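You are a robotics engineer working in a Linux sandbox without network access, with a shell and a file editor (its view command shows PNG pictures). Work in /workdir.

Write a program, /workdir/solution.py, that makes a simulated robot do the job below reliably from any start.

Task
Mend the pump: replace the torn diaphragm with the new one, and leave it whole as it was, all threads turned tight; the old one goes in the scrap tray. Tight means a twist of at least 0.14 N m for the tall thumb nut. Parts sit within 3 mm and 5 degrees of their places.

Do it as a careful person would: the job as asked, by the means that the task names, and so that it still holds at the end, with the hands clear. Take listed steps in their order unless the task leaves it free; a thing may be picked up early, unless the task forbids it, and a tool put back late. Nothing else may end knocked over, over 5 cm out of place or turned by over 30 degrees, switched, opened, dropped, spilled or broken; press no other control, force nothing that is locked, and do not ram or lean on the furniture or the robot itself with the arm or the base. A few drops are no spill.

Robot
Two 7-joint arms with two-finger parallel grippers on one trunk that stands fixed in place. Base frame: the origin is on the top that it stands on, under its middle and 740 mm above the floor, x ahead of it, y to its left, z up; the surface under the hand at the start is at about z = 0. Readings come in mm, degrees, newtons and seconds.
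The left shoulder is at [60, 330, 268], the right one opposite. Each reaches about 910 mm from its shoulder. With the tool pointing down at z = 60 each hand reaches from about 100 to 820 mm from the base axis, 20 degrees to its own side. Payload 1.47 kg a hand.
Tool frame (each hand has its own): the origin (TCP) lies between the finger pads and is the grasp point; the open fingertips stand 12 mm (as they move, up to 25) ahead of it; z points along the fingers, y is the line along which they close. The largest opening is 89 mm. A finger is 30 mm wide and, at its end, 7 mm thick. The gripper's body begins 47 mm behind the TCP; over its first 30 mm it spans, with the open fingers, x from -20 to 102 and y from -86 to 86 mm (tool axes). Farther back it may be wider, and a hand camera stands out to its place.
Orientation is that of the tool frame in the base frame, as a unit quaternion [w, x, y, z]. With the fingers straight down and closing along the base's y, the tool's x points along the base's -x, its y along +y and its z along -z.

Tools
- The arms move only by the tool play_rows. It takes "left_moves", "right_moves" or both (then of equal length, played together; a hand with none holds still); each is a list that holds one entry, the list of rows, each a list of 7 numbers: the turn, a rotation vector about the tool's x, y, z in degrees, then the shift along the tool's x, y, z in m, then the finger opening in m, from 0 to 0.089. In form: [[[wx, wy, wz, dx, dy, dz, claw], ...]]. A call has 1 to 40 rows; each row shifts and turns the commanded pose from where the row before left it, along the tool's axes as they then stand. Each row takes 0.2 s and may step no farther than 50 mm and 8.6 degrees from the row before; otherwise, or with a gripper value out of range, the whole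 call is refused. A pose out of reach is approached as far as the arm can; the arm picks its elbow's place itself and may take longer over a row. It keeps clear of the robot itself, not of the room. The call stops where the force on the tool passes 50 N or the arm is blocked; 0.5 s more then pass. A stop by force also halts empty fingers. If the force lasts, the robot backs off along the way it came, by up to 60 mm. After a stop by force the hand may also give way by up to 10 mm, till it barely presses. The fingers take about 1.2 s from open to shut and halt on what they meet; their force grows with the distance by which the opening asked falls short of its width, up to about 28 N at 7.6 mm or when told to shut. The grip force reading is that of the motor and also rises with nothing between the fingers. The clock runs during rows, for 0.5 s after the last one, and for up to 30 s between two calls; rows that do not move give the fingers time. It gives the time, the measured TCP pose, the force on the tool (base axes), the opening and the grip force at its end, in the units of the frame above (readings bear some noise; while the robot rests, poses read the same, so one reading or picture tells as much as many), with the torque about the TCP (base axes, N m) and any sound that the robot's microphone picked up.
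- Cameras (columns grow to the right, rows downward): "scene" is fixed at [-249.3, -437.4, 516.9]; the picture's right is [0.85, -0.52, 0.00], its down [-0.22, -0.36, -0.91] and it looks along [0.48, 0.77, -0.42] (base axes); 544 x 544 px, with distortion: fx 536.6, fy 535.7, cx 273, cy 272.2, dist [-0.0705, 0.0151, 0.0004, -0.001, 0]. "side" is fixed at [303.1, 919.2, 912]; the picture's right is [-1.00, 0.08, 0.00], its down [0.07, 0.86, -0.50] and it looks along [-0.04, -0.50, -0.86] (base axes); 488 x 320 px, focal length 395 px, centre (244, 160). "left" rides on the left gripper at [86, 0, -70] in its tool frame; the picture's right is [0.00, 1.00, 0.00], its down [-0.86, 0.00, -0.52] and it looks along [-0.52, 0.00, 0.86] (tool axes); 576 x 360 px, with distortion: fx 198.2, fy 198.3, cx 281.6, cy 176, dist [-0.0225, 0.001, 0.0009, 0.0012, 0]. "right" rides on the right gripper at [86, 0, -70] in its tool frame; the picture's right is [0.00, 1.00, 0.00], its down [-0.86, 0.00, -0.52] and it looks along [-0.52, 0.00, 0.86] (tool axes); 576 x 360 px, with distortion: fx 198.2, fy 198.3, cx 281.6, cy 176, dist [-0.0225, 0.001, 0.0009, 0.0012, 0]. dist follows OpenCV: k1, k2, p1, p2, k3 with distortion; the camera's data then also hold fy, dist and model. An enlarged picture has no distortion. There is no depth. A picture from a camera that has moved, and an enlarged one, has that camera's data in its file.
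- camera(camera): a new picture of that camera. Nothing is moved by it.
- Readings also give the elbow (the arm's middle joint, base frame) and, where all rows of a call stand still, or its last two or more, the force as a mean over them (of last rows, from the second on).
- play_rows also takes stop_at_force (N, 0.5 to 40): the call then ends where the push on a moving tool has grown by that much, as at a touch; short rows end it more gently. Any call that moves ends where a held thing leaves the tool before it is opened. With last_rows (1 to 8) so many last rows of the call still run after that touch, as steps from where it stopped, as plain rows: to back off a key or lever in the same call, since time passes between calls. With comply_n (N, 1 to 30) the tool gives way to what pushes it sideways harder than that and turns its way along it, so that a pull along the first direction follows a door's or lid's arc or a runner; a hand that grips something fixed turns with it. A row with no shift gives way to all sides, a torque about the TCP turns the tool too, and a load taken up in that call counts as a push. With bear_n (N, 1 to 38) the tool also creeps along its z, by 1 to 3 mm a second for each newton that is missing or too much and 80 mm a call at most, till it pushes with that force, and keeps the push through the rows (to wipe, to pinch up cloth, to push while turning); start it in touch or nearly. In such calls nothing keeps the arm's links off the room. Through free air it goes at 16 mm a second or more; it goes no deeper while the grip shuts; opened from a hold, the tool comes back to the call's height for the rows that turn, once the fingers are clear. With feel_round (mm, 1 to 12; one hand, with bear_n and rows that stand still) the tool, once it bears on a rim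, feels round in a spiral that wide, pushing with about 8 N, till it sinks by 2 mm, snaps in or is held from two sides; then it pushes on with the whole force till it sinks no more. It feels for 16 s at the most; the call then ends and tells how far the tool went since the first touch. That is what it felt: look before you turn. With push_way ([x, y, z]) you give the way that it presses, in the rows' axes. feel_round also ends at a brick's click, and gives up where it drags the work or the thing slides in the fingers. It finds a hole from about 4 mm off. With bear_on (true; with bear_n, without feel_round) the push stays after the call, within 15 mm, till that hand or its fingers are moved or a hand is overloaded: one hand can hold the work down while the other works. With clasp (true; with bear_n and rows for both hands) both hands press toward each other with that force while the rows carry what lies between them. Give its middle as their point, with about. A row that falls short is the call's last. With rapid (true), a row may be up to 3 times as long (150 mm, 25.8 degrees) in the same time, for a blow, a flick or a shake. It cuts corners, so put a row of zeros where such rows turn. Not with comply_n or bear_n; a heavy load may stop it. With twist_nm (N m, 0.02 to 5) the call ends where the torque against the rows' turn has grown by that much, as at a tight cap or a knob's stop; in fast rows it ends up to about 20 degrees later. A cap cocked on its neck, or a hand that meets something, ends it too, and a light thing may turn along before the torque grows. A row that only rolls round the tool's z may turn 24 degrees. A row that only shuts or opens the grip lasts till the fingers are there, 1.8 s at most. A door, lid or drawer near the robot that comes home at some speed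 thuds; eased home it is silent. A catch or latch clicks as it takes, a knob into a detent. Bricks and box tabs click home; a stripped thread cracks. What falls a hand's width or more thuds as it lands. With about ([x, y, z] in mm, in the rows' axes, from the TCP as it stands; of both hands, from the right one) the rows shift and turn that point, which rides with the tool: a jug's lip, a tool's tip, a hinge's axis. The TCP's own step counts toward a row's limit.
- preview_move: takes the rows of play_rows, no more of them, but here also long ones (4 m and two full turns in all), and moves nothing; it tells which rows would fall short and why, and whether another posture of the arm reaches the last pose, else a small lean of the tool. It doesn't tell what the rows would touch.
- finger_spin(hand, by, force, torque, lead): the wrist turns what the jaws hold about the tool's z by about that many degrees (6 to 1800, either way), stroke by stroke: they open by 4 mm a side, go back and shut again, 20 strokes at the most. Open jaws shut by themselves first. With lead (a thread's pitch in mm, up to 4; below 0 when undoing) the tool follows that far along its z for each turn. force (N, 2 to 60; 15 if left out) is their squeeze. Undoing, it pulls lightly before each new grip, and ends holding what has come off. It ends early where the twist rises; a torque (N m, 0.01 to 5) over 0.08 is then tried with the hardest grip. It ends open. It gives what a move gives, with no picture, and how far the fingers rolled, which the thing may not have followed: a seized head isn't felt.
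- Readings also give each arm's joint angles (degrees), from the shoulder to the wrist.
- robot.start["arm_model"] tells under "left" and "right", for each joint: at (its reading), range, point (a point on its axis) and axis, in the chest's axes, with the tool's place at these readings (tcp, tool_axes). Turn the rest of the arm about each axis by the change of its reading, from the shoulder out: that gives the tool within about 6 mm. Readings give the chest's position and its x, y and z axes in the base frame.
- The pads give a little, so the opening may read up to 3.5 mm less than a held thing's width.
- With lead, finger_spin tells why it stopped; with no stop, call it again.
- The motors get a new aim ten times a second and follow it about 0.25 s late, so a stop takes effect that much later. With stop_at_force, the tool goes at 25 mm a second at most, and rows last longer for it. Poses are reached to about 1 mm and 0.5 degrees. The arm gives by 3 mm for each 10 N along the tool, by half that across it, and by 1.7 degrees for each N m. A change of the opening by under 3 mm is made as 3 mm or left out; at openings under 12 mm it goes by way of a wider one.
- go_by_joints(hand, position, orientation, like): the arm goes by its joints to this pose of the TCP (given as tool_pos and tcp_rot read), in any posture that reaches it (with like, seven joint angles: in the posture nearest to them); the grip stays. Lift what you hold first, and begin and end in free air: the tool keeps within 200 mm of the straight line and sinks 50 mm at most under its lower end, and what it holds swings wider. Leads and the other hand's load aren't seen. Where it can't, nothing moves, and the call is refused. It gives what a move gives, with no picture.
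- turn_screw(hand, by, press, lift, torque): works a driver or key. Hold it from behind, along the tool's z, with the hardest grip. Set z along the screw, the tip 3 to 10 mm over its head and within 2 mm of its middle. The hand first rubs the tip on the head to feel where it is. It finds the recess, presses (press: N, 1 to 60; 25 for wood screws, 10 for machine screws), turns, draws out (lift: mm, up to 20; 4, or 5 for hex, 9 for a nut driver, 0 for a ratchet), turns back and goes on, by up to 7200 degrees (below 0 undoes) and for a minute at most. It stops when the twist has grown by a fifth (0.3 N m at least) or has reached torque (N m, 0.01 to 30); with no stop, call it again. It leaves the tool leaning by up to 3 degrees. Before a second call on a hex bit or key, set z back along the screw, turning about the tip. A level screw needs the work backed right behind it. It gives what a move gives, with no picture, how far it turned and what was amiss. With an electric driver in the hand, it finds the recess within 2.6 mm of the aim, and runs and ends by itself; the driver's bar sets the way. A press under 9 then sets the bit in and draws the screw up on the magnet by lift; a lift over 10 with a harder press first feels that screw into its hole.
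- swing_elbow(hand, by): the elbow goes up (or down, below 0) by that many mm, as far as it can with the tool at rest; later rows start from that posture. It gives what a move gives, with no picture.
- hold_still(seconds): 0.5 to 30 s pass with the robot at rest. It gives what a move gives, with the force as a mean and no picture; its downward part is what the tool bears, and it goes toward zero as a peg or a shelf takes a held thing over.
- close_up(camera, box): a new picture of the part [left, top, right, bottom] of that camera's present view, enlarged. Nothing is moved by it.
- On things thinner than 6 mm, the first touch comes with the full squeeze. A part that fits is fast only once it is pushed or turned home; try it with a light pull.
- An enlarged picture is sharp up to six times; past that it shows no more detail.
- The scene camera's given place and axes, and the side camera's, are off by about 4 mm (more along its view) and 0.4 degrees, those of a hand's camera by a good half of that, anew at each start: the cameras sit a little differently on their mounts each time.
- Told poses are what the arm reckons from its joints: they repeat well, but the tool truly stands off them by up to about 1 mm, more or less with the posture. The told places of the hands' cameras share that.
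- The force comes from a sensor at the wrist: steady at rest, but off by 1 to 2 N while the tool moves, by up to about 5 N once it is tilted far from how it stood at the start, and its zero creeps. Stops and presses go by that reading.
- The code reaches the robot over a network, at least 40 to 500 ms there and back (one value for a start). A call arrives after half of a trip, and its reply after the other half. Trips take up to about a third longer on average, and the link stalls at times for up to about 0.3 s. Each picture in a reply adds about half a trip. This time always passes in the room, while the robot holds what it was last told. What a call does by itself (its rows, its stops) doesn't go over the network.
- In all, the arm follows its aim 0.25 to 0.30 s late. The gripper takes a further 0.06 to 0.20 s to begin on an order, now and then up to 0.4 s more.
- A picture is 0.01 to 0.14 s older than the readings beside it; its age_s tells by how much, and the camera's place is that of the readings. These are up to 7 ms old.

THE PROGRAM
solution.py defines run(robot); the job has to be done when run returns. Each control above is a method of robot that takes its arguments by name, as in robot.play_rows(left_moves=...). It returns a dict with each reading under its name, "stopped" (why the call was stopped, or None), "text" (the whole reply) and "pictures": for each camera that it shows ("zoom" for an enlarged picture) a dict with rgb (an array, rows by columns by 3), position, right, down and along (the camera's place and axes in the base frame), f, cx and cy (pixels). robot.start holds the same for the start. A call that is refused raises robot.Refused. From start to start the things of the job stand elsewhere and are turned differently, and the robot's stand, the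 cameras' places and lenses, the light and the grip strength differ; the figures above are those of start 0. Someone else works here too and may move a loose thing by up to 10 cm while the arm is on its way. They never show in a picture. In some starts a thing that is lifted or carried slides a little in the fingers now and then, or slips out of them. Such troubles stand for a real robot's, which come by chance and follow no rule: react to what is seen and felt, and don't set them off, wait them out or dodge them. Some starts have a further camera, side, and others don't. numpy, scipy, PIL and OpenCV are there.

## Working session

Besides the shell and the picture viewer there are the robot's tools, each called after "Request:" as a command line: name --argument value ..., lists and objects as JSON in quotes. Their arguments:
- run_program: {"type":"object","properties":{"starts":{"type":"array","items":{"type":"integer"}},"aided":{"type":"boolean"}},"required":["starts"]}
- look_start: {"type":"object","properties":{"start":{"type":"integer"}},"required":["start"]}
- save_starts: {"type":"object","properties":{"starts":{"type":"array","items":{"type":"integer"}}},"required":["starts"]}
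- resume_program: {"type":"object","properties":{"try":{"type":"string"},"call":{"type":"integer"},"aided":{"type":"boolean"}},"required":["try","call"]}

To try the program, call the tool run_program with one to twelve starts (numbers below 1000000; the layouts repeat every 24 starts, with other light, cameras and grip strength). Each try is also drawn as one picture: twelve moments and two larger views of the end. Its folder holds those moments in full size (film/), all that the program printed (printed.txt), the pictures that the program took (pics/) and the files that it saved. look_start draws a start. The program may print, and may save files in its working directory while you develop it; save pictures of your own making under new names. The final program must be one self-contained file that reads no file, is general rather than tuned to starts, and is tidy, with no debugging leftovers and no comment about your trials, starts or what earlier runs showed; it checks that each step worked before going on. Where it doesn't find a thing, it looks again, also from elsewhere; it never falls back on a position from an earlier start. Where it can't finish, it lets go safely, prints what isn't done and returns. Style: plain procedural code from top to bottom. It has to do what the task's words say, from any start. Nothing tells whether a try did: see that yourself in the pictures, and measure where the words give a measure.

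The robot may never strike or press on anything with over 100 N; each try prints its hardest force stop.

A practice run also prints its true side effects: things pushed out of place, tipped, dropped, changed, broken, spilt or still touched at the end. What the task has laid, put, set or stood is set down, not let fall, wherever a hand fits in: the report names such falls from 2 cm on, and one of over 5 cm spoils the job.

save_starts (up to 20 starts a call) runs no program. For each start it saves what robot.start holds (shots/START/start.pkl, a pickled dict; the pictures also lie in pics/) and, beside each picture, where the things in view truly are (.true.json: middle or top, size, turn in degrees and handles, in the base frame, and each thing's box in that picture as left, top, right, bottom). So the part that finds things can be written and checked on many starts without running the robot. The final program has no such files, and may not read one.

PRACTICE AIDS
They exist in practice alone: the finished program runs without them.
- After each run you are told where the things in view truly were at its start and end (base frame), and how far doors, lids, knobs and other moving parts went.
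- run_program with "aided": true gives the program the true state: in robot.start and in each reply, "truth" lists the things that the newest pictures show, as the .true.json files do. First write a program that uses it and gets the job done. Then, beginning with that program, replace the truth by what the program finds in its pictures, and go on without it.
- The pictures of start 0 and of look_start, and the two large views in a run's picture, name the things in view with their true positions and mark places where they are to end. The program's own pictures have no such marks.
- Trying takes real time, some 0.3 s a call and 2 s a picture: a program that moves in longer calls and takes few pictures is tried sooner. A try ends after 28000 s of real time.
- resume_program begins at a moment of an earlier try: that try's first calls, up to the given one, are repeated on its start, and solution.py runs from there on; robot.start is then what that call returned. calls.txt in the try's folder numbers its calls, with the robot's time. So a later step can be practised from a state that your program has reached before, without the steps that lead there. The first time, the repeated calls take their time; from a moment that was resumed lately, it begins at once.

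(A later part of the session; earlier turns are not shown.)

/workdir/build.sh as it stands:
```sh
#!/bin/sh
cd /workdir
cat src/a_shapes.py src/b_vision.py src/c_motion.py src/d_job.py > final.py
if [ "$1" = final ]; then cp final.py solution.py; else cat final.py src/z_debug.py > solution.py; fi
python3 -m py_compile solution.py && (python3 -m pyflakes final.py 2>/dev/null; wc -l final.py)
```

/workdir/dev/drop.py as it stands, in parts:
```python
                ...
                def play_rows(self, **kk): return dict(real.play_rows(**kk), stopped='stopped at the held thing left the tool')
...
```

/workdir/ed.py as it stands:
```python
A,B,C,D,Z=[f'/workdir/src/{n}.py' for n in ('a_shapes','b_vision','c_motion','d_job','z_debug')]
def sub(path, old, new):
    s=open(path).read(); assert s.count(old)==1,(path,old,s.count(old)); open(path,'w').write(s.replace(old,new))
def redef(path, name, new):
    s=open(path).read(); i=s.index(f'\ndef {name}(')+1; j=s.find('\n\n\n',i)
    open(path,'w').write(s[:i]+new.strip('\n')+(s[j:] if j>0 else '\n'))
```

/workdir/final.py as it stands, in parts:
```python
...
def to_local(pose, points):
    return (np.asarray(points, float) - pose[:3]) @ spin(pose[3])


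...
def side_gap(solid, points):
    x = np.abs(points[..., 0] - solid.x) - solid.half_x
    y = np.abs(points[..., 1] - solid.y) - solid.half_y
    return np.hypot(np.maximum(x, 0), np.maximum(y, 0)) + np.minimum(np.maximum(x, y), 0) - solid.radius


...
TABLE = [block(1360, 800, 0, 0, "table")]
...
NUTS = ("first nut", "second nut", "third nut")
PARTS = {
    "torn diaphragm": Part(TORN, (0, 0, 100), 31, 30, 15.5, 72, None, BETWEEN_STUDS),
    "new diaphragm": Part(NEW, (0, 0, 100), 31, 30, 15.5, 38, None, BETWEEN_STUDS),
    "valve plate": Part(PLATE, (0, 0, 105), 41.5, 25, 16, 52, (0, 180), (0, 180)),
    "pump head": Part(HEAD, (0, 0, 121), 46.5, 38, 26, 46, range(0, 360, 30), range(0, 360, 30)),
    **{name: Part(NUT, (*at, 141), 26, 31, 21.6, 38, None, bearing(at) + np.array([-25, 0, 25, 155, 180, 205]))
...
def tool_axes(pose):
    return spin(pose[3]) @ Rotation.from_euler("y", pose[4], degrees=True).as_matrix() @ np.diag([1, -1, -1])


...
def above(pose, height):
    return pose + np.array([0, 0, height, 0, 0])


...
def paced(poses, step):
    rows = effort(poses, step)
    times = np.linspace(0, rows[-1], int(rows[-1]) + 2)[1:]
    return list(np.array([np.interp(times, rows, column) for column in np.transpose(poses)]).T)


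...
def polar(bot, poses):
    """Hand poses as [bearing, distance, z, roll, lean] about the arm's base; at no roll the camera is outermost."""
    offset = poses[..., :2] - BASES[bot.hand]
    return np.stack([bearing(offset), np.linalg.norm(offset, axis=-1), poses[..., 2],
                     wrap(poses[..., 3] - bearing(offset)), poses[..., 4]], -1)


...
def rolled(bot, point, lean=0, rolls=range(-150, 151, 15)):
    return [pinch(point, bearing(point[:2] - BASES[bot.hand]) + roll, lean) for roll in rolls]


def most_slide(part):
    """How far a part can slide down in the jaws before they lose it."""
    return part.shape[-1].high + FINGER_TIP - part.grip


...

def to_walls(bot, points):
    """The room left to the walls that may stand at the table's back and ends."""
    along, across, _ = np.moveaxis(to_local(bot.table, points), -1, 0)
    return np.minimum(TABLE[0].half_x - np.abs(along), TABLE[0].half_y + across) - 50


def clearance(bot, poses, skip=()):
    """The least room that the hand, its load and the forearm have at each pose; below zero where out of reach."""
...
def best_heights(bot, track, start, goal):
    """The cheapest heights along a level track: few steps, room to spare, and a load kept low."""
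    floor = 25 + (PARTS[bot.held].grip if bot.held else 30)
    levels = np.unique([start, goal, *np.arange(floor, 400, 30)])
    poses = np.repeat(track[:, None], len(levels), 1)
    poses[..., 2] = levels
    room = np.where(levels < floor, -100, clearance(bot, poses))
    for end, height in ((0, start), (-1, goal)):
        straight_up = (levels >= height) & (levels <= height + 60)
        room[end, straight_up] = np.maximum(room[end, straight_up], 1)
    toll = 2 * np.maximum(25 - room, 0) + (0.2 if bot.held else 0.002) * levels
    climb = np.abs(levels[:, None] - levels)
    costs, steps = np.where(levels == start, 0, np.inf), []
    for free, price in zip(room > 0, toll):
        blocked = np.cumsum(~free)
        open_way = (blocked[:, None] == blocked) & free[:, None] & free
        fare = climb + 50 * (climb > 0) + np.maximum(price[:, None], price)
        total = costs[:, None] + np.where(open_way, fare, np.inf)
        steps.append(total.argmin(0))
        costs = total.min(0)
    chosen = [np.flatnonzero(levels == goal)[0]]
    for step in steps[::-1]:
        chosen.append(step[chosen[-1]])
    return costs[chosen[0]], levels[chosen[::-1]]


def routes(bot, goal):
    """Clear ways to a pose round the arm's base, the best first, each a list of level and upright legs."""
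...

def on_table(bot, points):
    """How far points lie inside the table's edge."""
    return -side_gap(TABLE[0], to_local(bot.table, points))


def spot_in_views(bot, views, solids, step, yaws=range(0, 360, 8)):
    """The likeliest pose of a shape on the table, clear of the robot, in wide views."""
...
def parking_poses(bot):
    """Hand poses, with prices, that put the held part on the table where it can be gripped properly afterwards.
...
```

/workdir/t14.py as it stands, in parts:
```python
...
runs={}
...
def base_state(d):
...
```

```bash
cd /workdir && for d in runs/031_*; do echo -n "${d##*start}: "; grep "PROBE.* on " $d/log.txt | awk '{for(i=1;i<=NF;i++) if($i=="yaw"){d=$(i+2)-$(i+1); if(d>180)d-=360; if(d<-180)d+=360; printf "%s:%+d ", $3, d}}'; echo; done
echo; grep -l "finger_spin" runs/*/solution.py | cut -d/ -f2 | tr '\n' ' '; echo; grep -h -i "fingers rolled\|twist\|rolled" runs/00[1-6]*/printed.txt runs/00[1-6]*/log.txt 2>/dev/null | cut -c1-260 | head -20
echo; n=$(grep -n " LOST " runs/031_start2565/log.txt | head -1 | cut -d: -f1); sed -n "$((n-4)),\$p" runs/031_start2565/log.txt | grep -v "STRAIGHT\|PREVIEW\|refine" | sed 's/  */ /g' | cut -c1-150 | head -60
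```

```text
2547: before:-1 after:+0 after:+0 after:+0 
2551: before:-7 after:-1 after:-2 after:+0 
2556: before:-5 after:-1 after:-2 after:+0 
2564: before:-10 after:+0 after:-1 after:-1 
2565: before:-4 
2566: before:-4 after:-1 after:-3 after:-1 

005_start4 009_start4 010_start12 010_start4 
t=77.8 p=[357.2, 304.5, 182.2] yaw=-177.6 tilt=[-0.34 -0.35] F=[0.2, 0.0, 0.3] T=[0.01, 0.02, 0.02] w=32.9 g=0.0 q=[-53.6, -51.0, 51.0, 150.6, 39.7, 72.6, 152.4] stop=None ['fingers rolled: -720.0', 'strokes: 6'] 134.0108950138092
t=136.8 p=[357.3, 304.5, 183.7] yaw=-177.1 tilt=[ 0.02 -0.92] F=[0.0, 0.0, 0.1] T=[-0.01, 0.0, 0.01] w=33.6 g=0.0 q=[-51.9, -49.9, 49.4, 150.9, 38.7, 71.7, 153.6] stop=None ['fingers rolled: -720.0', 'strokes: 5'] 103.54012608528137
t=195.8 p=[356.9, 304.3, 190.6] yaw=-176.8 tilt=[ 0.14 -1.03] F=[0.3, 0.2, -0.1] T=[-0.03, 0.05, 0.02] w=21.7 g=27.7 q=[-51.8, -50.4, 48.4, 150.3, 38.2, 72.9, 153.9] stop=it has come off its thread and is still held ['fingers rolled: -720.0', 'strokes: 5', 'st

 523.3 lower [143.37 -63.72 167.95 398.97 0. ] 5 -> 168.00 
 527.1 pick_up -> True 
 527.1 > park
 531.8 LOST pump head [ 222.2 -164.5 252. ]
 531.8 STOP row 7 (right hand): the held thing left the tool; the commanded pose is now the [ 222.2 -164.5 252. ] F [0.2 0.1 0.6] T 0.0 w 0.0
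 531.8 approach <(650, 5)> 30 -> None cpu2.1
 531.8 park -> None cpu2.2
 531.8 > look_for pump head
 534.7 approach -> [112.73 -89.43 230.45 40. 0. ] 
 534.7 pic call 253 at [112.8 -89.4 230.3] roll -38 elb 4 TRUTH [('valve pla', [143.0, -63.0, 119.0], 159.0, 0), ('pump head', [143.0, -224.0, 18.0], 
 534.7 locate [143.37 -63.72 121.45 158.97] 4 10 -> ([141.79 -62.62 121.5 153.17], 0.22) 
 534.7 locate [143.37 -63.72 138.45 158.97] 20 10 -> ([157.55 -50.58 138.24 154.48], 0.13) 
 534.7 locate [143.37 -63.72 155.45 158.97] 20 10 -> ([151.84 -54.06 155.27 149.46], 0.08) 
 534.7 see_on_pump pump head -> False 
 540.0 approach -> [174.01 -89.43 230.45 140. 0. ] 
 540.0 pic call 256 at [173.9 -89.4 230. ] roll 75 elb -122
 540.0 locate [143.37 -63.72 121.45 158.97] 4 10 -> ([142.45 -66.36 121.58 165.47], 0.22) 
 540.0 locate [143.37 -63.72 138.45 158.97] 20 10 -> ([125.61 -59.57 138.51 146.95], 0.17) 
 540.0 locate [143.37 -63.72 155.45 158.97] 20 10 -> ([129.58 -68.65 155.39 162.91], 0.10) 
 540.0 see_on_pump pump head -> False 
 551.6 approach -> [123.37 -29.08 230.45 300. 0. ] 
 551.6 pic call 261 at [123.9 -28.7 230.1] roll -138 elb 193
 551.6 locate [143.37 -63.72 121.45 158.97] 4 10 -> ([139.78 -63.66 121.56 169.09], 0.17) 
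 551.6 locate [143.37 -63.72 138.45 158.97] 20 10 -> ([151.1 -82.01 138.3 167.74], 0.12) 
 551.6 locate [143.37 -63.72 155.45 158.97] 20 10 -> ([151.85 -73.4 155.42 173.19], 0.07) 
 551.6 see_on_pump pump head -> False 
 560.3 approach -> [ 202.2 -129.86 180. 300. 0. ] 
 560.3 pic call 267 at [ 202.6 -129.7 179.8] roll -115 elb -39
 560.3 locate [ 222.2 -164.5 0. 0. ] 110 180 -> ([ 124.07 -226.49 -0.11 -33.22], 0.37) 
 566.0 approach -> [ 191.56 -190.21 180. 40. 0. ] 
 566.0 pic call 270 at [ 191.9 -190.4 179.7] roll -7 elb -174
 566.0 locate [ 222.2 -164.5 0. 0. ] 180 180 -> ([ 130.63 -231.3 -0.01 -38.95], 0.33) 
 574.5 approach -> [ 252.84 -190.21 180. 140. 0. ] 
 574.5 pic call 275 at [ 253. -190.3 179.8] roll 104 elb -114
 574.5 locate [ 222.2 -164.5 0. 0. ] 250 180 -> ([ 134.39 -230.77 0.01 -40.32], 0.36) 
 574.5 locate [ 222.2 -164.5 18. 0. ] 250 180 -> ([ 135.84 -226.31 16.74 -36.81], 0.46) 
 574.5 look_for -> True cpu5.4
 574.5 take_off -> None cpu8.0
 574.5 > take_off valve plate
 574.5 > pick_up valve plate
 584.5 approach <(2, 5)> 70 [0. 0.] False -> [143.37 -63.72 146.95 158.97 0. ] 
 586.0 pic call 282 at [143.7 -63.6 217. ] roll 86 elb 3
 591.3 lower [142.14 -63.05 147.03 158.64 0. ] 5 -> 146.80 
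 595.4 pick_up -> True 
 595.4 > park
 600.9 approach <(1000, 5)> 30 -> [ 84. 162. 41.5 162.21 0. ] 
 604.9 STOP row 10 (right hand): the force on the tool changed by as much as was asked; the [ 83.3 161.5 41.3] F [ 0.1 0. -1.6] T 0.0 w 16.0
 604.9 lower [ 84. 162. 31.5 162.21 0. ] -> 41.30 
 607.9 pic call 293 at [ 83. 161.6 96.4] roll 75 elb -10 TRUTH [('valve pla', [85.0, 161.0, 14.0], 162.0, 0)]
 607.9 locate [ 84. 162. 0. 162.21] 12 20 -> ([ 83.56 161.42 0.11 162.59], 0.72) 
 607.9 park -> None cpu1.0
 607.9 take_off -> None cpu1.3
 607.9 > scrap torn diaphragm
 607.9 > pick_up torn diaphragm
 614.2 approach <(6, 5)> 70 [0. 0. 0. 0. 0. 0.] False -> [142.14 -63.05 131.53 486.64 0. ] 
 614.2 pic call 297 at [141.6 -63.2 200.6] roll 54 elb 7 TRUTH [('torn diap', [143.0, -64.0, 107.0], 159.0, 0)]
 619.5 lower [142.48 -63.09 131.32 486.74 0. ] 5 -> 130.60 
 623.5 pick_up -> True 
 642.3 approach 55 <(756,)> -> [ 188.5 -614.61 35. -5.7 0. ] cpu3.2
 642.3 pic call 313 at [ 188.1 -614.6 89.8] roll 60 elb -26 TRUTH [('torn diap', [187.0, -614.0, 66.0], 26.0, 0)]
```

```bash
cd /workdir && grep -o "('pump head[^)]*)" runs/031_start2565/log.txt | tail -2; for s in 2566 2556 2551; do echo == $s; grep -B3 "tighten .* -> " runs/031_start$s/log.txt | grep "STOP\|tighten" | sed 's/  */ /g; s/the torque grew[^[]*/tq /' | cut -c1-110; for t in $(grep "tighten .* -> True" runs/031_start$s/log.txt | awk '{print $1}'); do awk -v t=$t '$2+0>=t-8 && $2+0<=t+0.05{printf "%s@%s ", $1, $2} END{print ""}' runs/031_start$s/calls.txt; done; done; ls runs/031_start2565/pics | tr '\n' ' ' | cut -c1-1500 | tr ' ' '\n' | grep png | sed -n 40,62p | tr '\n' ' '
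```

```text
('pump head', [136.0, -61.0, 139.0], 159.0, 0)
('pump head', [143.0, -224.0, 18.0], 13.0, 180)
== 2566
 925.9 STOP row 4 (left hand): tq [181. 178.3 180. ] F [ 0.3 1.2 -0.2] T -0.11 w 21.2
 930.5 STOP row 4 (left hand): tq [181.1 178.2 180.5] F [ 0. 0.6 -0.3] T -0.16 w 22.0
 932.7 tighten -240 -> True 
1123.3 STOP row 11 (left hand): tq [169.7 242.7 180.8] F [-0.1 0.1 0.1] T -0.1 w 21.2
1129.8 STOP row 6 (left hand): tq [169.7 243.2 180.7] F [0.3 1.8 0.3] T -0.07 w 21.2
1132.0 tighten -112 -> True 
1322.8 STOP row 10 (left hand): tq [118. 193.8 180.8] F [-0.2 0.9 -0.2] T -0.09 w 21.6
1330.2 STOP row 7 (left hand): tq [118.6 194.3 180.7] F [0.7 1. 0. ] T 0.01 w 21.6
1332.4 tighten -112 -> True 
440@925.9 441@927.7 442@928.5 443@930.5 444@931.9 445@932.7 
498@1126.1 499@1126.9 500@1129.8 501@1131.2 502@1132.0 
553@1325.8 554@1326.6 555@1330.2 556@1331.6 557@1332.4 
== 2556
 804.0 STOP row 4 (left hand): tq [368.6 305. 180.6] F [ 1. -0.9 0.8] T -0.1 w 21.2
 810.4 STOP row 7 (left hand): tq [368.2 305.7 180.6] F [ 1. -0.6 0.7] T -0.15 w 21.2
 813.2 tighten -240 -> True 
 923.9 STOP row 4 (left hand): tq [307.8 330.4 180.7] F [ 0.8 -2.3 0.8] T 0.03 w 21.2
 933.0 STOP row 14 (left hand): tq [307.9 330.9 180. ] F [ 1.3 -0.1 0.8] T -0.07 w 21.2
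 935.8 tighten -240 -> True 
1039.7 STOP row 4 (left hand): tq [319.4 260.4 180.4] F [ 1.1 -1.6 0.5] T 0.0 w 21.6
1046.0 STOP row 7 (left hand): tq [319.5 261.3 181.2] F [ 2.2 -0.9 0.6] T -0.1 w 21.2
1048.6 tighten -240 -> True 
376@805.9 377@807.1 378@810.4 379@812.1 380@813.2 
423@933.0 424@934.7 425@935.8 
463@1041.6 464@1042.8 465@1046.0 466@1047.5 467@1048.6 
== 2551
 784.5 STOP row 5 (right hand): tq [240.8 -47.1 181.1] F [-0.4 0.3 0.1] T -0.04 w 21.1
 793.0 STOP row 12 (right hand): tq [241.5 -47.1 181.8] F [0.5 0.5 0. ] T -0.11 w 21.1
 795.2 tighten -240 -> True 
 888.2 STOP row 5 (right hand): tq [ 230. -112.3 180.3] F [0.7 0.5 0.5] T -0.03 w 21.1
 894.3 STOP row 8 (right hand): tq [ 230. -111.8 181.2] F [ 0.8 0. -0.3] T -0.04 w 22.1
 896.5 tighten -240 -> True 
 989.6 STOP row 4 (right hand): tq [294.9 -84.4 180.7] F [ 0.1 0.5 -0.1] T -0.1 w 21.1
 994.5 STOP row 5 (right hand): tq [294.9 -84.2 181. ] F [ 0.7 0.6 -0.4] T -0.08 w 22.1
 996.7 tighten -240 -> True 
473@793.0 474@794.4 475@795.2 
515@889.8 516@890.7 517@894.3 518@895.7 519@896.5 
559@989.6 560@991.5 561@992.3 562@994.5 563@995.9 564@996.7 
275_zoom.png 288_zoom.png 292_zoom.png 302_zoom.png 305_zoom.png 310_zoom.png 316_zoom.png 320_zoom.png 325_zoom.png 332_zoom.png 344_zoom.png 348_zoom.png 365_zoom.png 370_zoom.png 383_zoom.png 
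```

```bash
cd /workdir && cat > dev/spin_test.py <<'EOF'
import numpy as np
def run(robot):
    s = robot.start
    hand = min(('left', 'right'), key=lambda h: s[h + '_tool_pos'][2])
    p = np.array(s[hand + '_tool_pos'])
    def yaw():
        r = robot.camera(camera=hand)
        return [t['yaw'] for t in r['truth'] if 'nut' in t['name'] and np.linalg.norm(np.array(t['centre'][:2]) - p[:2]) < 10]
    print('start', yaw(), s[hand + '_joint angles'])
    for tq in (0.10, 0.14, 0.14, 0.17, 0.2, 0.25, 0.3):
        r = robot.finger_spin(hand=hand, by=40, force=60, torque=tq, lead=1)
        print(tq, yaw(), r['stopped'], [l for l in r['text'].split('\n') if not l.startswith(('left_', 'right_', 'chest', 'time'))])
EOF
cp dev/spin_test.py solution.py
```

```text
(no output)
```

Request:
resume_program --try "031_start2556" --call 425 --aided true

```text
start 2556: the program ran to its end; ended at 1035 s after 15 calls; force stops 0; side effects: dp head is still touched; picture: runs/032_start2556/film.png
truly, at the start (base frame, mm): vacuum pump middle [320.0, 357.0, 78.0], turned -81.0 degrees; new diaphragm middle [-131.0, 109.0, 25.0], turned -137.0 degrees; valve plate middle [330.0, 298.0, 119.0], turned -81.0 degrees; pump head middle [331.0, 291.0, 139.0], turned -81.0 degrees; tall thumb nut middle [368.0, 304.0, 154.0], turned -81.0 degrees; tall thumb nut middle [308.0, 330.0, 154.0], turned -81.0 degrees; tall thumb nut middle [319.0, 261.0, 154.0], turned -81.0 degrees; scrap top [469.0, 595.0, 4.0], turned -149.0 degrees; pump leaflet middle [391.0, 56.0, 133.0], turned -138.0 degrees; scrap tray middle [469.0, 595.0, 13.0], turned -149.0 degrees
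truly, at the end (base frame, mm): vacuum pump middle [320.0, 357.0, 78.0], turned -81.0 degrees; new diaphragm middle [329.0, 299.0, 107.0], turned -6.0 degrees; valve plate middle [330.0, 298.0, 119.0], turned -80.0 degrees; pump head middle [330.0, 290.0, 139.0], turned -80.0 degrees; tall thumb nut middle [368.0, 305.0, 154.0], turned 93.0 degrees; tall thumb nut middle [308.0, 330.0, 154.0], turned 70.0 degrees; tall thumb nut middle [467.0, 320.0, 13.0], turned 145.0 degrees; torn diaphragm middle [469.0, 597.0, 11.0], turned -42.0 degrees; scrap top [470.0, 595.0, 4.0], turned -149.0 degrees; pump leaflet middle [391.0, 56.0, 133.0], turned -138.0 degrees; scrap tray middle [470.0, 595.0, 13.0], turned -149.0 degrees
start [83.0] [-28.6, -49.5, 26.4, 160.7, 21.4, 67.4, 101.2]
0.1 [77.0] the twist at the wrist rose to the torque asked for ['fingers rolled: 1.0', 'strokes: 2', 'stopped: the twist at the wrist rose to the torque asked for']
0.14 [74.0] the twist at the wrist rose to the torque asked for ['fingers rolled: 0.0', 'strokes: 2', 'stopped: the twist at the wrist rose to the torque asked for']
0.14 [73.0] the twist at the wrist rose to the torque asked for ['fingers rolled: 1.0', 'strokes: 2', 'stopped: the twist at the wrist rose to the torque asked for']
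0.17 [73.0] the twist at the wrist rose to the torque asked for ['fingers rolled: 1.0', 'strokes: 2', 'stopped: the twist at the wrist rose to the torque asked for']
0.2 [73.0] the twist at the wrist rose to the torque asked for ['fingers rolled: 1.0', 'strokes: 2', 'stopped: the twist at the wrist rose to the torque asked for']
0.25 [73.0] the twist at the wrist rose to the torque asked for ['fingers rolled: 1.0', 'strokes: 2', 'stopped: the twist at the wrist rose to the torque asked for']
0.3 [70.0] None ['fingers rolled: 40.0', 'strokes: 2']
```

```bash
cd /workdir && ./build.sh final && md5sum solution.py
```

```text
1557 final.py
e78c48cc5157a2dde3bdad6379f44f46  solution.py
```

```bash
cd /workdir && cat > dev/curve_test.py <<'EOF'
import numpy as np
def run(robot):
    s = robot.start
    hand = min(('left', 'right'), key=lambda h: s[h + '_tool_pos'][2])
    p = np.array(s[hand + '_tool_pos'])
    def rows(rs): return robot.play_rows(**{hand + '_moves': [rs]})
    def yaw():
        r = robot.camera(camera=hand)
        return [t['yaw'] for t in r['truth'] if 'nut' in t['name'] and np.linalg.norm(np.array(t['centre'][:2]) - p[:2]) < 10][0]
    r = rows([[0, 0, 22.5, 0, 0, 0, 0.032]] * 4)
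    out = [('open', yaw(), r[hand + '_torque'][2], 0)]
    for label, step, n in (('off', -3, 22), ('on', 2, 50)):
        r = rows([[0, 0, 0, 0, 0, 0, 0]]); out.append(('grip', yaw(), r[hand + '_torque'][2], r[hand + '_gripper_width']))
        for k in range(n):
            r = rows([[0, 0, step, 0, 0, 0, 0]]); out.append((label, yaw(), r[hand + '_torque'][2], r[hand + '_gripper_width']))
    rows([[0, 0, 0, 0, 0, 0, 0.032]])
    for label in ('open', 'grip', 'off', 'on'):
        print(label, ' '.join(f'{y:.0f}:{t * 100:.0f}' for l, y, t, w in out if l == label))
    print('widths', sorted({w for *_, w in out}), 'grasp', r[hand + '_grasp_force'])
EOF
cp dev/curve_test.py solution.py
```

```text
(no output)
```

Request:
resume_program --try "031_start2556" --call 425 --aided true

```text
start 2556: the program ran to its end; ended at 1070 s after 151 calls; force stops 0; side effects: none; picture: runs/033_start2556/film.png
truly, at the start (base frame, mm): vacuum pump middle [320.0, 357.0, 78.0], turned -81.0 degrees; new diaphragm middle [-131.0, 109.0, 25.0], turned -137.0 degrees; valve plate middle [330.0, 298.0, 119.0], turned -81.0 degrees; pump head middle [331.0, 291.0, 139.0], turned -81.0 degrees; tall thumb nut middle [368.0, 304.0, 154.0], turned -81.0 degrees; tall thumb nut middle [308.0, 330.0, 154.0], turned -81.0 degrees; tall thumb nut middle [319.0, 261.0, 154.0], turned -81.0 degrees; scrap top [469.0, 595.0, 4.0], turned -149.0 degrees; pump leaflet middle [391.0, 56.0, 133.0], turned -138.0 degrees; scrap tray middle [469.0, 595.0, 13.0], turned -149.0 degrees
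truly, at the end (base frame, mm): vacuum pump middle [320.0, 358.0, 78.0], turned -81.0 degrees; valve plate middle [330.0, 298.0, 119.0], turned -80.0 degrees; pump head middle [330.0, 291.0, 139.0], turned -80.0 degrees; tall thumb nut middle [368.0, 305.0, 154.0], turned 93.0 degrees; tall thumb nut middle [308.0, 331.0, 154.0], turned 72.0 degrees; tall thumb nut middle [467.0, 320.0, 13.0], turned 145.0 degrees; torn diaphragm middle [469.0, 597.0, 11.0], turned -42.0 degrees; scrap top [470.0, 595.0, 4.0], turned -149.0 degrees; pump leaflet middle [391.0, 56.0, 133.0], turned -138.0 degrees; scrap tray middle [470.0, 595.0, 13.0], turned -149.0 degrees
open 83:1
grip 83:6 142:0
off 83:-5 83:-13 85:-15 88:-11 91:-9 94:-5 97:-6 100:-3 103:-2 106:-1 109:-2 112:-2 115:-1 118:-1 121:-1 124:-1 127:2 130:-1 133:-2 136:-2 138:-2 142:-1
on 140:3 138:2 136:3 134:2 132:3 130:2 128:2 126:3 124:2 122:3 120:2 118:3 116:2 114:-1 112:2 110:2 108:3 106:3 104:3 102:4 100:3 98:5 96:5 94:6 92:9 90:11 88:14 86:10 85:18 83:16 81:21 80:25 78:24 77:29 75:25 74:23 73:26 73:24 73:26 73:22 73:18 72:21 72:15 72:16 72:9 72:12 72:6 72:10 72:17 72:19
widths [0, 21.2, 21.6, 22.0] grasp 28.2
```

```bash
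cd /workdir && ./build.sh final && md5sum solution.py
```

```text
1557 final.py
e78c48cc5157a2dde3bdad6379f44f46  solution.py
```

```bash
cd /workdir && cat > t16.py <<'EOF'
exec(open('t14.py').read().rsplit('if __name'+'__',1)[0])
def trip(bot,name,a,b):
    bot.held=name; bot.held_yaw=0
    bot.aim=a[:3],tool_axes(a); bot.reply[bot.hand+'_joint angles']=[0]*7
    R=routes(bot,b)
    if not R: return 'none'
    P=np.array([p for leg in R[0] for p in [*paced(leg,10),leg[-1]]]); e=on_table(bot,P[:,:3]); r=polar(bot,P)[:,1]
    return f'edge {e.min():4.0f} rmin {r.min():3.0f} zmax {P[:,2].max():3.0f} n {len(P):3d}'
for L,d in sorted(runs.items()):
    if L not in (5,7,15,16,21,2,0,9,10): continue
    bot=base_state(d); out=[]
    for n in (*NUTS,'pump head','valve plate'):
        bot.held=n; src=bot.at[n].copy(); bot.fitted.pop(n)
        g,p=parking_poses(bot)
        room=np.minimum(clearance(bot,g),clearance(bot,above(g,30))); c=p+3*np.maximum(25-room,0)+0.3*np.abs(polar(bot,g)[:,3]); c[room<=0]=np.inf
        b=g[c.argmin()]
        if n not in NUTS: out.append(trip(bot,n,rolled(bot,np.array([*src[:2],163+most_slide(PARTS[n])+PARTS[n].grip]),0,[0])[0],above(b,30)))
        bot.at[n]=np.array([*b[:2],0,0])
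    n='torn diaphragm'; bot.fitted.pop(n); bot.held=n
    out.append(trip(bot,n,rolled(bot,np.array([*src[:2],202.]),0,[0])[0],rolled(bot,bot.at['tray'][:3]+[0,0,90],0,[0])[0]))
    print(L,' | '.join(out))
EOF
echo before; python3 t16.py
python3 - <<'EOF'
exec(open('/workdir/ed.py').read())
if 'def on_table' in open(D).read():
    sub(D,'''def on_table(bot, points):
    """How far points lie inside the table's edge."""
    return -side_gap(TABLE[0], to_local(bot.table, points))


''','')
    sub(C,'''def to_walls(bot, points):''','''def on_table(bot, points):
    """How far points lie inside the table's edge."""
    return -side_gap(TABLE[0], to_local(bot.table, points))


def to_walls(bot, points):''')
    sub(C,'''    toll = 2 * np.maximum(25 - room, 0) + (0.2 if bot.held else 0.002) * levels
''','''    toll = 2 * np.maximum(25 - room, 0) + 0.002 * levels
    if bot.held:
        toll += 0.2 * levels + 2 * np.maximum(60 - on_table(bot, poses[..., :3]), 0)
''')
    sub(C,'few steps, room to spare, and a load kept low."""','few steps, room to spare, and a load kept low over the table."""')
EOF
echo after; python3 t16.py
```

```text
before
0 edge  200 rmin 216 zmax 222 n  48 | edge  203 rmin 185 zmax 214 n  56 | edge  127 rmin 215 zmax 202 n  42
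2 edge  122 rmin 185 zmax 222 n  56 | edge   70 rmin 204 zmax 214 n  61 | edge   -9 rmin 206 zmax 202 n  74
5 edge   85 rmin 185 zmax 222 n  92 | edge   79 rmin 185 zmax 214 n 105 | edge   20 rmin 250 zmax 202 n  81
7 edge  128 rmin 321 zmax 222 n  50 | edge  110 rmin 185 zmax 214 n  78 | edge   70 rmin 250 zmax 202 n  59
9 edge  313 rmin 217 zmax 222 n  61 | edge  236 rmin 185 zmax 214 n  46 | edge  139 rmin 217 zmax 202 n  62
10 edge  286 rmin 250 zmax 222 n  74 | edge  266 rmin 185 zmax 214 n  51 | edge   90 rmin 184 zmax 202 n  88
15 edge  -50 rmin 271 zmax 222 n 120 | edge  176 rmin 278 zmax 214 n  46 | edge   56 rmin 174 zmax 202 n  69
16 edge   95 rmin 185 zmax 222 n  87 | edge   91 rmin 185 zmax 214 n 100 | edge    6 rmin 256 zmax 202 n  77
21 edge  135 rmin 185 zmax 222 n  95 | edge  237 rmin 287 zmax 214 n  44 | edge  135 rmin 185 zmax 202 n  77
after
0 edge  200 rmin 216 zmax 222 n  48 | edge  203 rmin 185 zmax 214 n  56 | edge  127 rmin 215 zmax 202 n  42
2 edge  122 rmin 185 zmax 222 n  56 | edge   70 rmin 204 zmax 214 n  61 | edge   71 rmin 206 zmax 202 n  74
5 edge   85 rmin 185 zmax 222 n  92 | edge   79 rmin 185 zmax 214 n 105 | edge   71 rmin 185 zmax 202 n  80
7 edge  128 rmin 321 zmax 222 n  50 | edge  110 rmin 185 zmax 214 n  78 | edge   70 rmin 250 zmax 202 n  59
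9 edge  313 rmin 217 zmax 222 n  61 | edge  236 rmin 185 zmax 214 n  46 | edge  139 rmin 217 zmax 202 n  62
10 edge  286 rmin 250 zmax 222 n  74 | edge  266 rmin 185 zmax 214 n  51 | edge   90 rmin 184 zmax 202 n  88
15 edge   95 rmin 185 zmax 222 n  94 | edge  176 rmin 278 zmax 214 n  46 | edge   56 rmin 174 zmax 202 n  69
16 edge   95 rmin 185 zmax 222 n  87 | edge   91 rmin 185 zmax 214 n 100 | edge   95 rmin 185 zmax 202 n  70
21 edge  135 rmin 185 zmax 222 n  95 | edge  237 rmin 287 zmax 214 n  44 | edge  135 rmin 185 zmax 202 n  77
```

```bash
cd /workdir && md5sum solution.py solution_030.py && wc -l src/*.py && grep -n "def tighten" -A70 src/d_job.py
```

```text
e78c48cc5157a2dde3bdad6379f44f46  solution.py
e78c48cc5157a2dde3bdad6379f44f46  solution_030.py
  151 src/a_shapes.py
  317 src/b_vision.py
  348 src/c_motion.py
  743 src/d_job.py
   85 src/z_debug.py
 1644 total
603:def tighten(bot, stroke):
604-    """Turn a seated nut on slowly till the jaws nearly slip. Gives whether the twist needed was felt."""
605-    start = polar_here(bot)
606-    for twist in (0.2, 0.17, 0.15):
607-        stopped = play(bot, roll_rows(bot, 0, 0) + roll_rows(bot, max(stroke, -48), 0, step=2), twist_nm=twist)
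608-        on_axis = np.linalg.norm(here(bot)[:2] - unpolar(bot, start)[:2]) < 2.5
609-        turn_back(bot, start)
610-        if stopped and "torque" in stopped and on_axis:
611-            return True
612-    return False
613-
614-
615-def fasten(bot, name):
616-    """Run a nut down its stud and turn it tight. If it binds early it is backed off; if never, it is looked for."""
617-    stroke, wound = straddle(bot, name, -1)
618-    start, rise, tight = polar_here(bot), off_seat(bot, name), False
619-    for _ in range(int(-4000 / stroke)):
620-        if not tight:
621-            turned = make_stroke(bot, start, stroke, twist_nm=0.1)
622-            rise += turned / 360
623-            tight = turned != stroke and tighten(bot, stroke)
624-    withdraw(bot, wound)
625-    set_fitted(bot, name, 0)
626-    if not tight:
627-        del bot.fitted[name]
628-        bot.astray.add(name)
629-    elif rise > 1:
630-        unscrew(bot, name)
631-
632-
633-# ---------------------------------------------------------------- the job
634-
635-def get_ready(bot):
636-    """Find the things, pick the arm that is nearer to the pump and put the other out of the way."""
637-    for hand in BASES:
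638-        take_hand(bot, hand)
639-        survey(bot)
640-    find_things(bot)
641-    near, far = sorted(BASES, key=lambda hand: np.linalg.norm(BASES[hand] - bot.at["pump"][:2]))
642-    take_hand(bot, far)
643-    stand_aside(bot)
644-    take_hand(bot, near)
645-    find_leaflet(bot)
646-    bot.at["board"] = spot_in_views(bot, bot.views, BOARD + shifted(NEW, 0, 0, BOARD[0].high), 7)
647-    bot.at["new diaphragm"] = bot.at["board"] + [0, 0, BOARD[0].high, 0]
648-    calibrate(bot)
649-    find(bot, "new diaphragm")
650-    find(bot, "tray")
651-
652-
653-def take_off(bot, name):
654-    """Take a part off the pump and put it on the table. A nut that isn't found is looked for again when needed."""
655-    for _ in range(TRIES):
656-        if name in bot.astray and name in NUTS and not look_for(bot, name):
657-            return
658-        if name in bot.astray:
659-            find(bot, name)
660-        if bot.at[name][2] < ON_PUMP:
661-            return
662-        if name in NUTS and off_seat(bot, name) < LOOSE:
663-            unscrew(bot, name)
664-        if pick_up(bot, name):
665-            park(bot)
666-    raise Unfinished(f"the {name} doesn't come off")
667-
668-
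669-def scrap(bot, name):
670-    """Take a part out of the pump and lay it in the tray."""
671-    floor = TRAY[0].high
672-    for _ in range(TRIES):
673-        if name in bot.astray:
```

```bash
cd /workdir && cat dev/probe.py && cat dev/curve_test.py | head -80 && cat build.sh
```

```text
def _nut_yaw(bot, name):
    r = _call0(bot, 'camera', camera=bot.hand)
    c = [t for t in r.get('truth', []) if 'nut' in t['name'] and np.linalg.norm(np.array(t['centre'][:2]) - bot.at[name][:2]) < 10]
    return c[0]['yaw'] if c else None
def _probe(bot, name, label, ways):
    stroke, wound = straddle(bot, name, -1)
    play(bot, roll_rows(bot, -wound, TURN_OPENING))
    for way in ways:
        start = polar_here(bot)
        y0 = _nut_yaw(bot, name)
        play(bot, roll_rows(bot, 0, 0) + roll_rows(bot, 0, 0) * 2)
        t0, T = reading(bot, 'torque')[2], []
        for k in range(14):
            play(bot, roll_rows(bot, way, 0) + roll_rows(bot, 0, 0))
            T.append(round(float(reading(bot, 'torque')[2] - t0), 2))
            if way < 0 and abs(T[-1]) >= 0.14: break
        turn_back(bot, start)
        _log('PROBE', label, name, 'on' if way < 0 else 'off', 'yaw', y0, _nut_yaw(bot, name), 'T', T)
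    move(bot, above(here(bot), 20))
_get_ready1 = get_ready
def get_ready(bot):
    _get_ready1(bot)
    _probe(bot, NUTS[0], 'before', (-1, 1))
_leave_off1 = leave_off
def leave_off(bot):
    if all(off_seat(bot, n) < 1 for n in (*NUTS, 'new diaphragm')):
        for n in NUTS: _probe(bot, n, 'after', (-1, 1))
    _leave_off1(bot)
import numpy as np
def run(robot):
    s = robot.start
    hand = min(('left', 'right'), key=lambda h: s[h + '_tool_pos'][2])
    p = np.array(s[hand + '_tool_pos'])
    def rows(rs): return robot.play_rows(**{hand + '_moves': [rs]})
    def yaw():
        r = robot.camera(camera=hand)
        return [t['yaw'] for t in r['truth'] if 'nut' in t['name'] and np.linalg.norm(np.array(t['centre'][:2]) - p[:2]) < 10][0]
    r = rows([[0, 0, 22.5, 0, 0, 0, 0.032]] * 4)
    out = [('open', yaw(), r[hand + '_torque'][2], 0)]
    for label, step, n in (('off', -3, 22), ('on', 2, 50)):
        r = rows([[0, 0, 0, 0, 0, 0, 0]]); out.append(('grip', yaw(), r[hand + '_torque'][2], r[hand + '_gripper_width']))
        for k in range(n):
            r = rows([[0, 0, step, 0, 0, 0, 0]]); out.append((label, yaw(), r[hand + '_torque'][2], r[hand + '_gripper_width']))
    rows([[0, 0, 0, 0, 0, 0, 0.032]])
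    for label in ('open', 'grip', 'off', 'on'):
        print(label, ' '.join(f'{y:.0f}:{t * 100:.0f}' for l, y, t, w in out if l == label))
    print('widths', sorted({w for *_, w in out}), 'grasp', r[hand + '_grasp_force'])
#!/bin/sh
cd /workdir
cat src/a_shapes.py src/b_vision.py src/c_motion.py src/d_job.py > final.py
if [ "$1" = final ]; then cp final.py solution.py; else cat final.py src/z_debug.py > solution.py; fi
python3 -m py_compile solution.py && (python3 -m pyflakes final.py 2>/dev/null; wc -l final.py)
```

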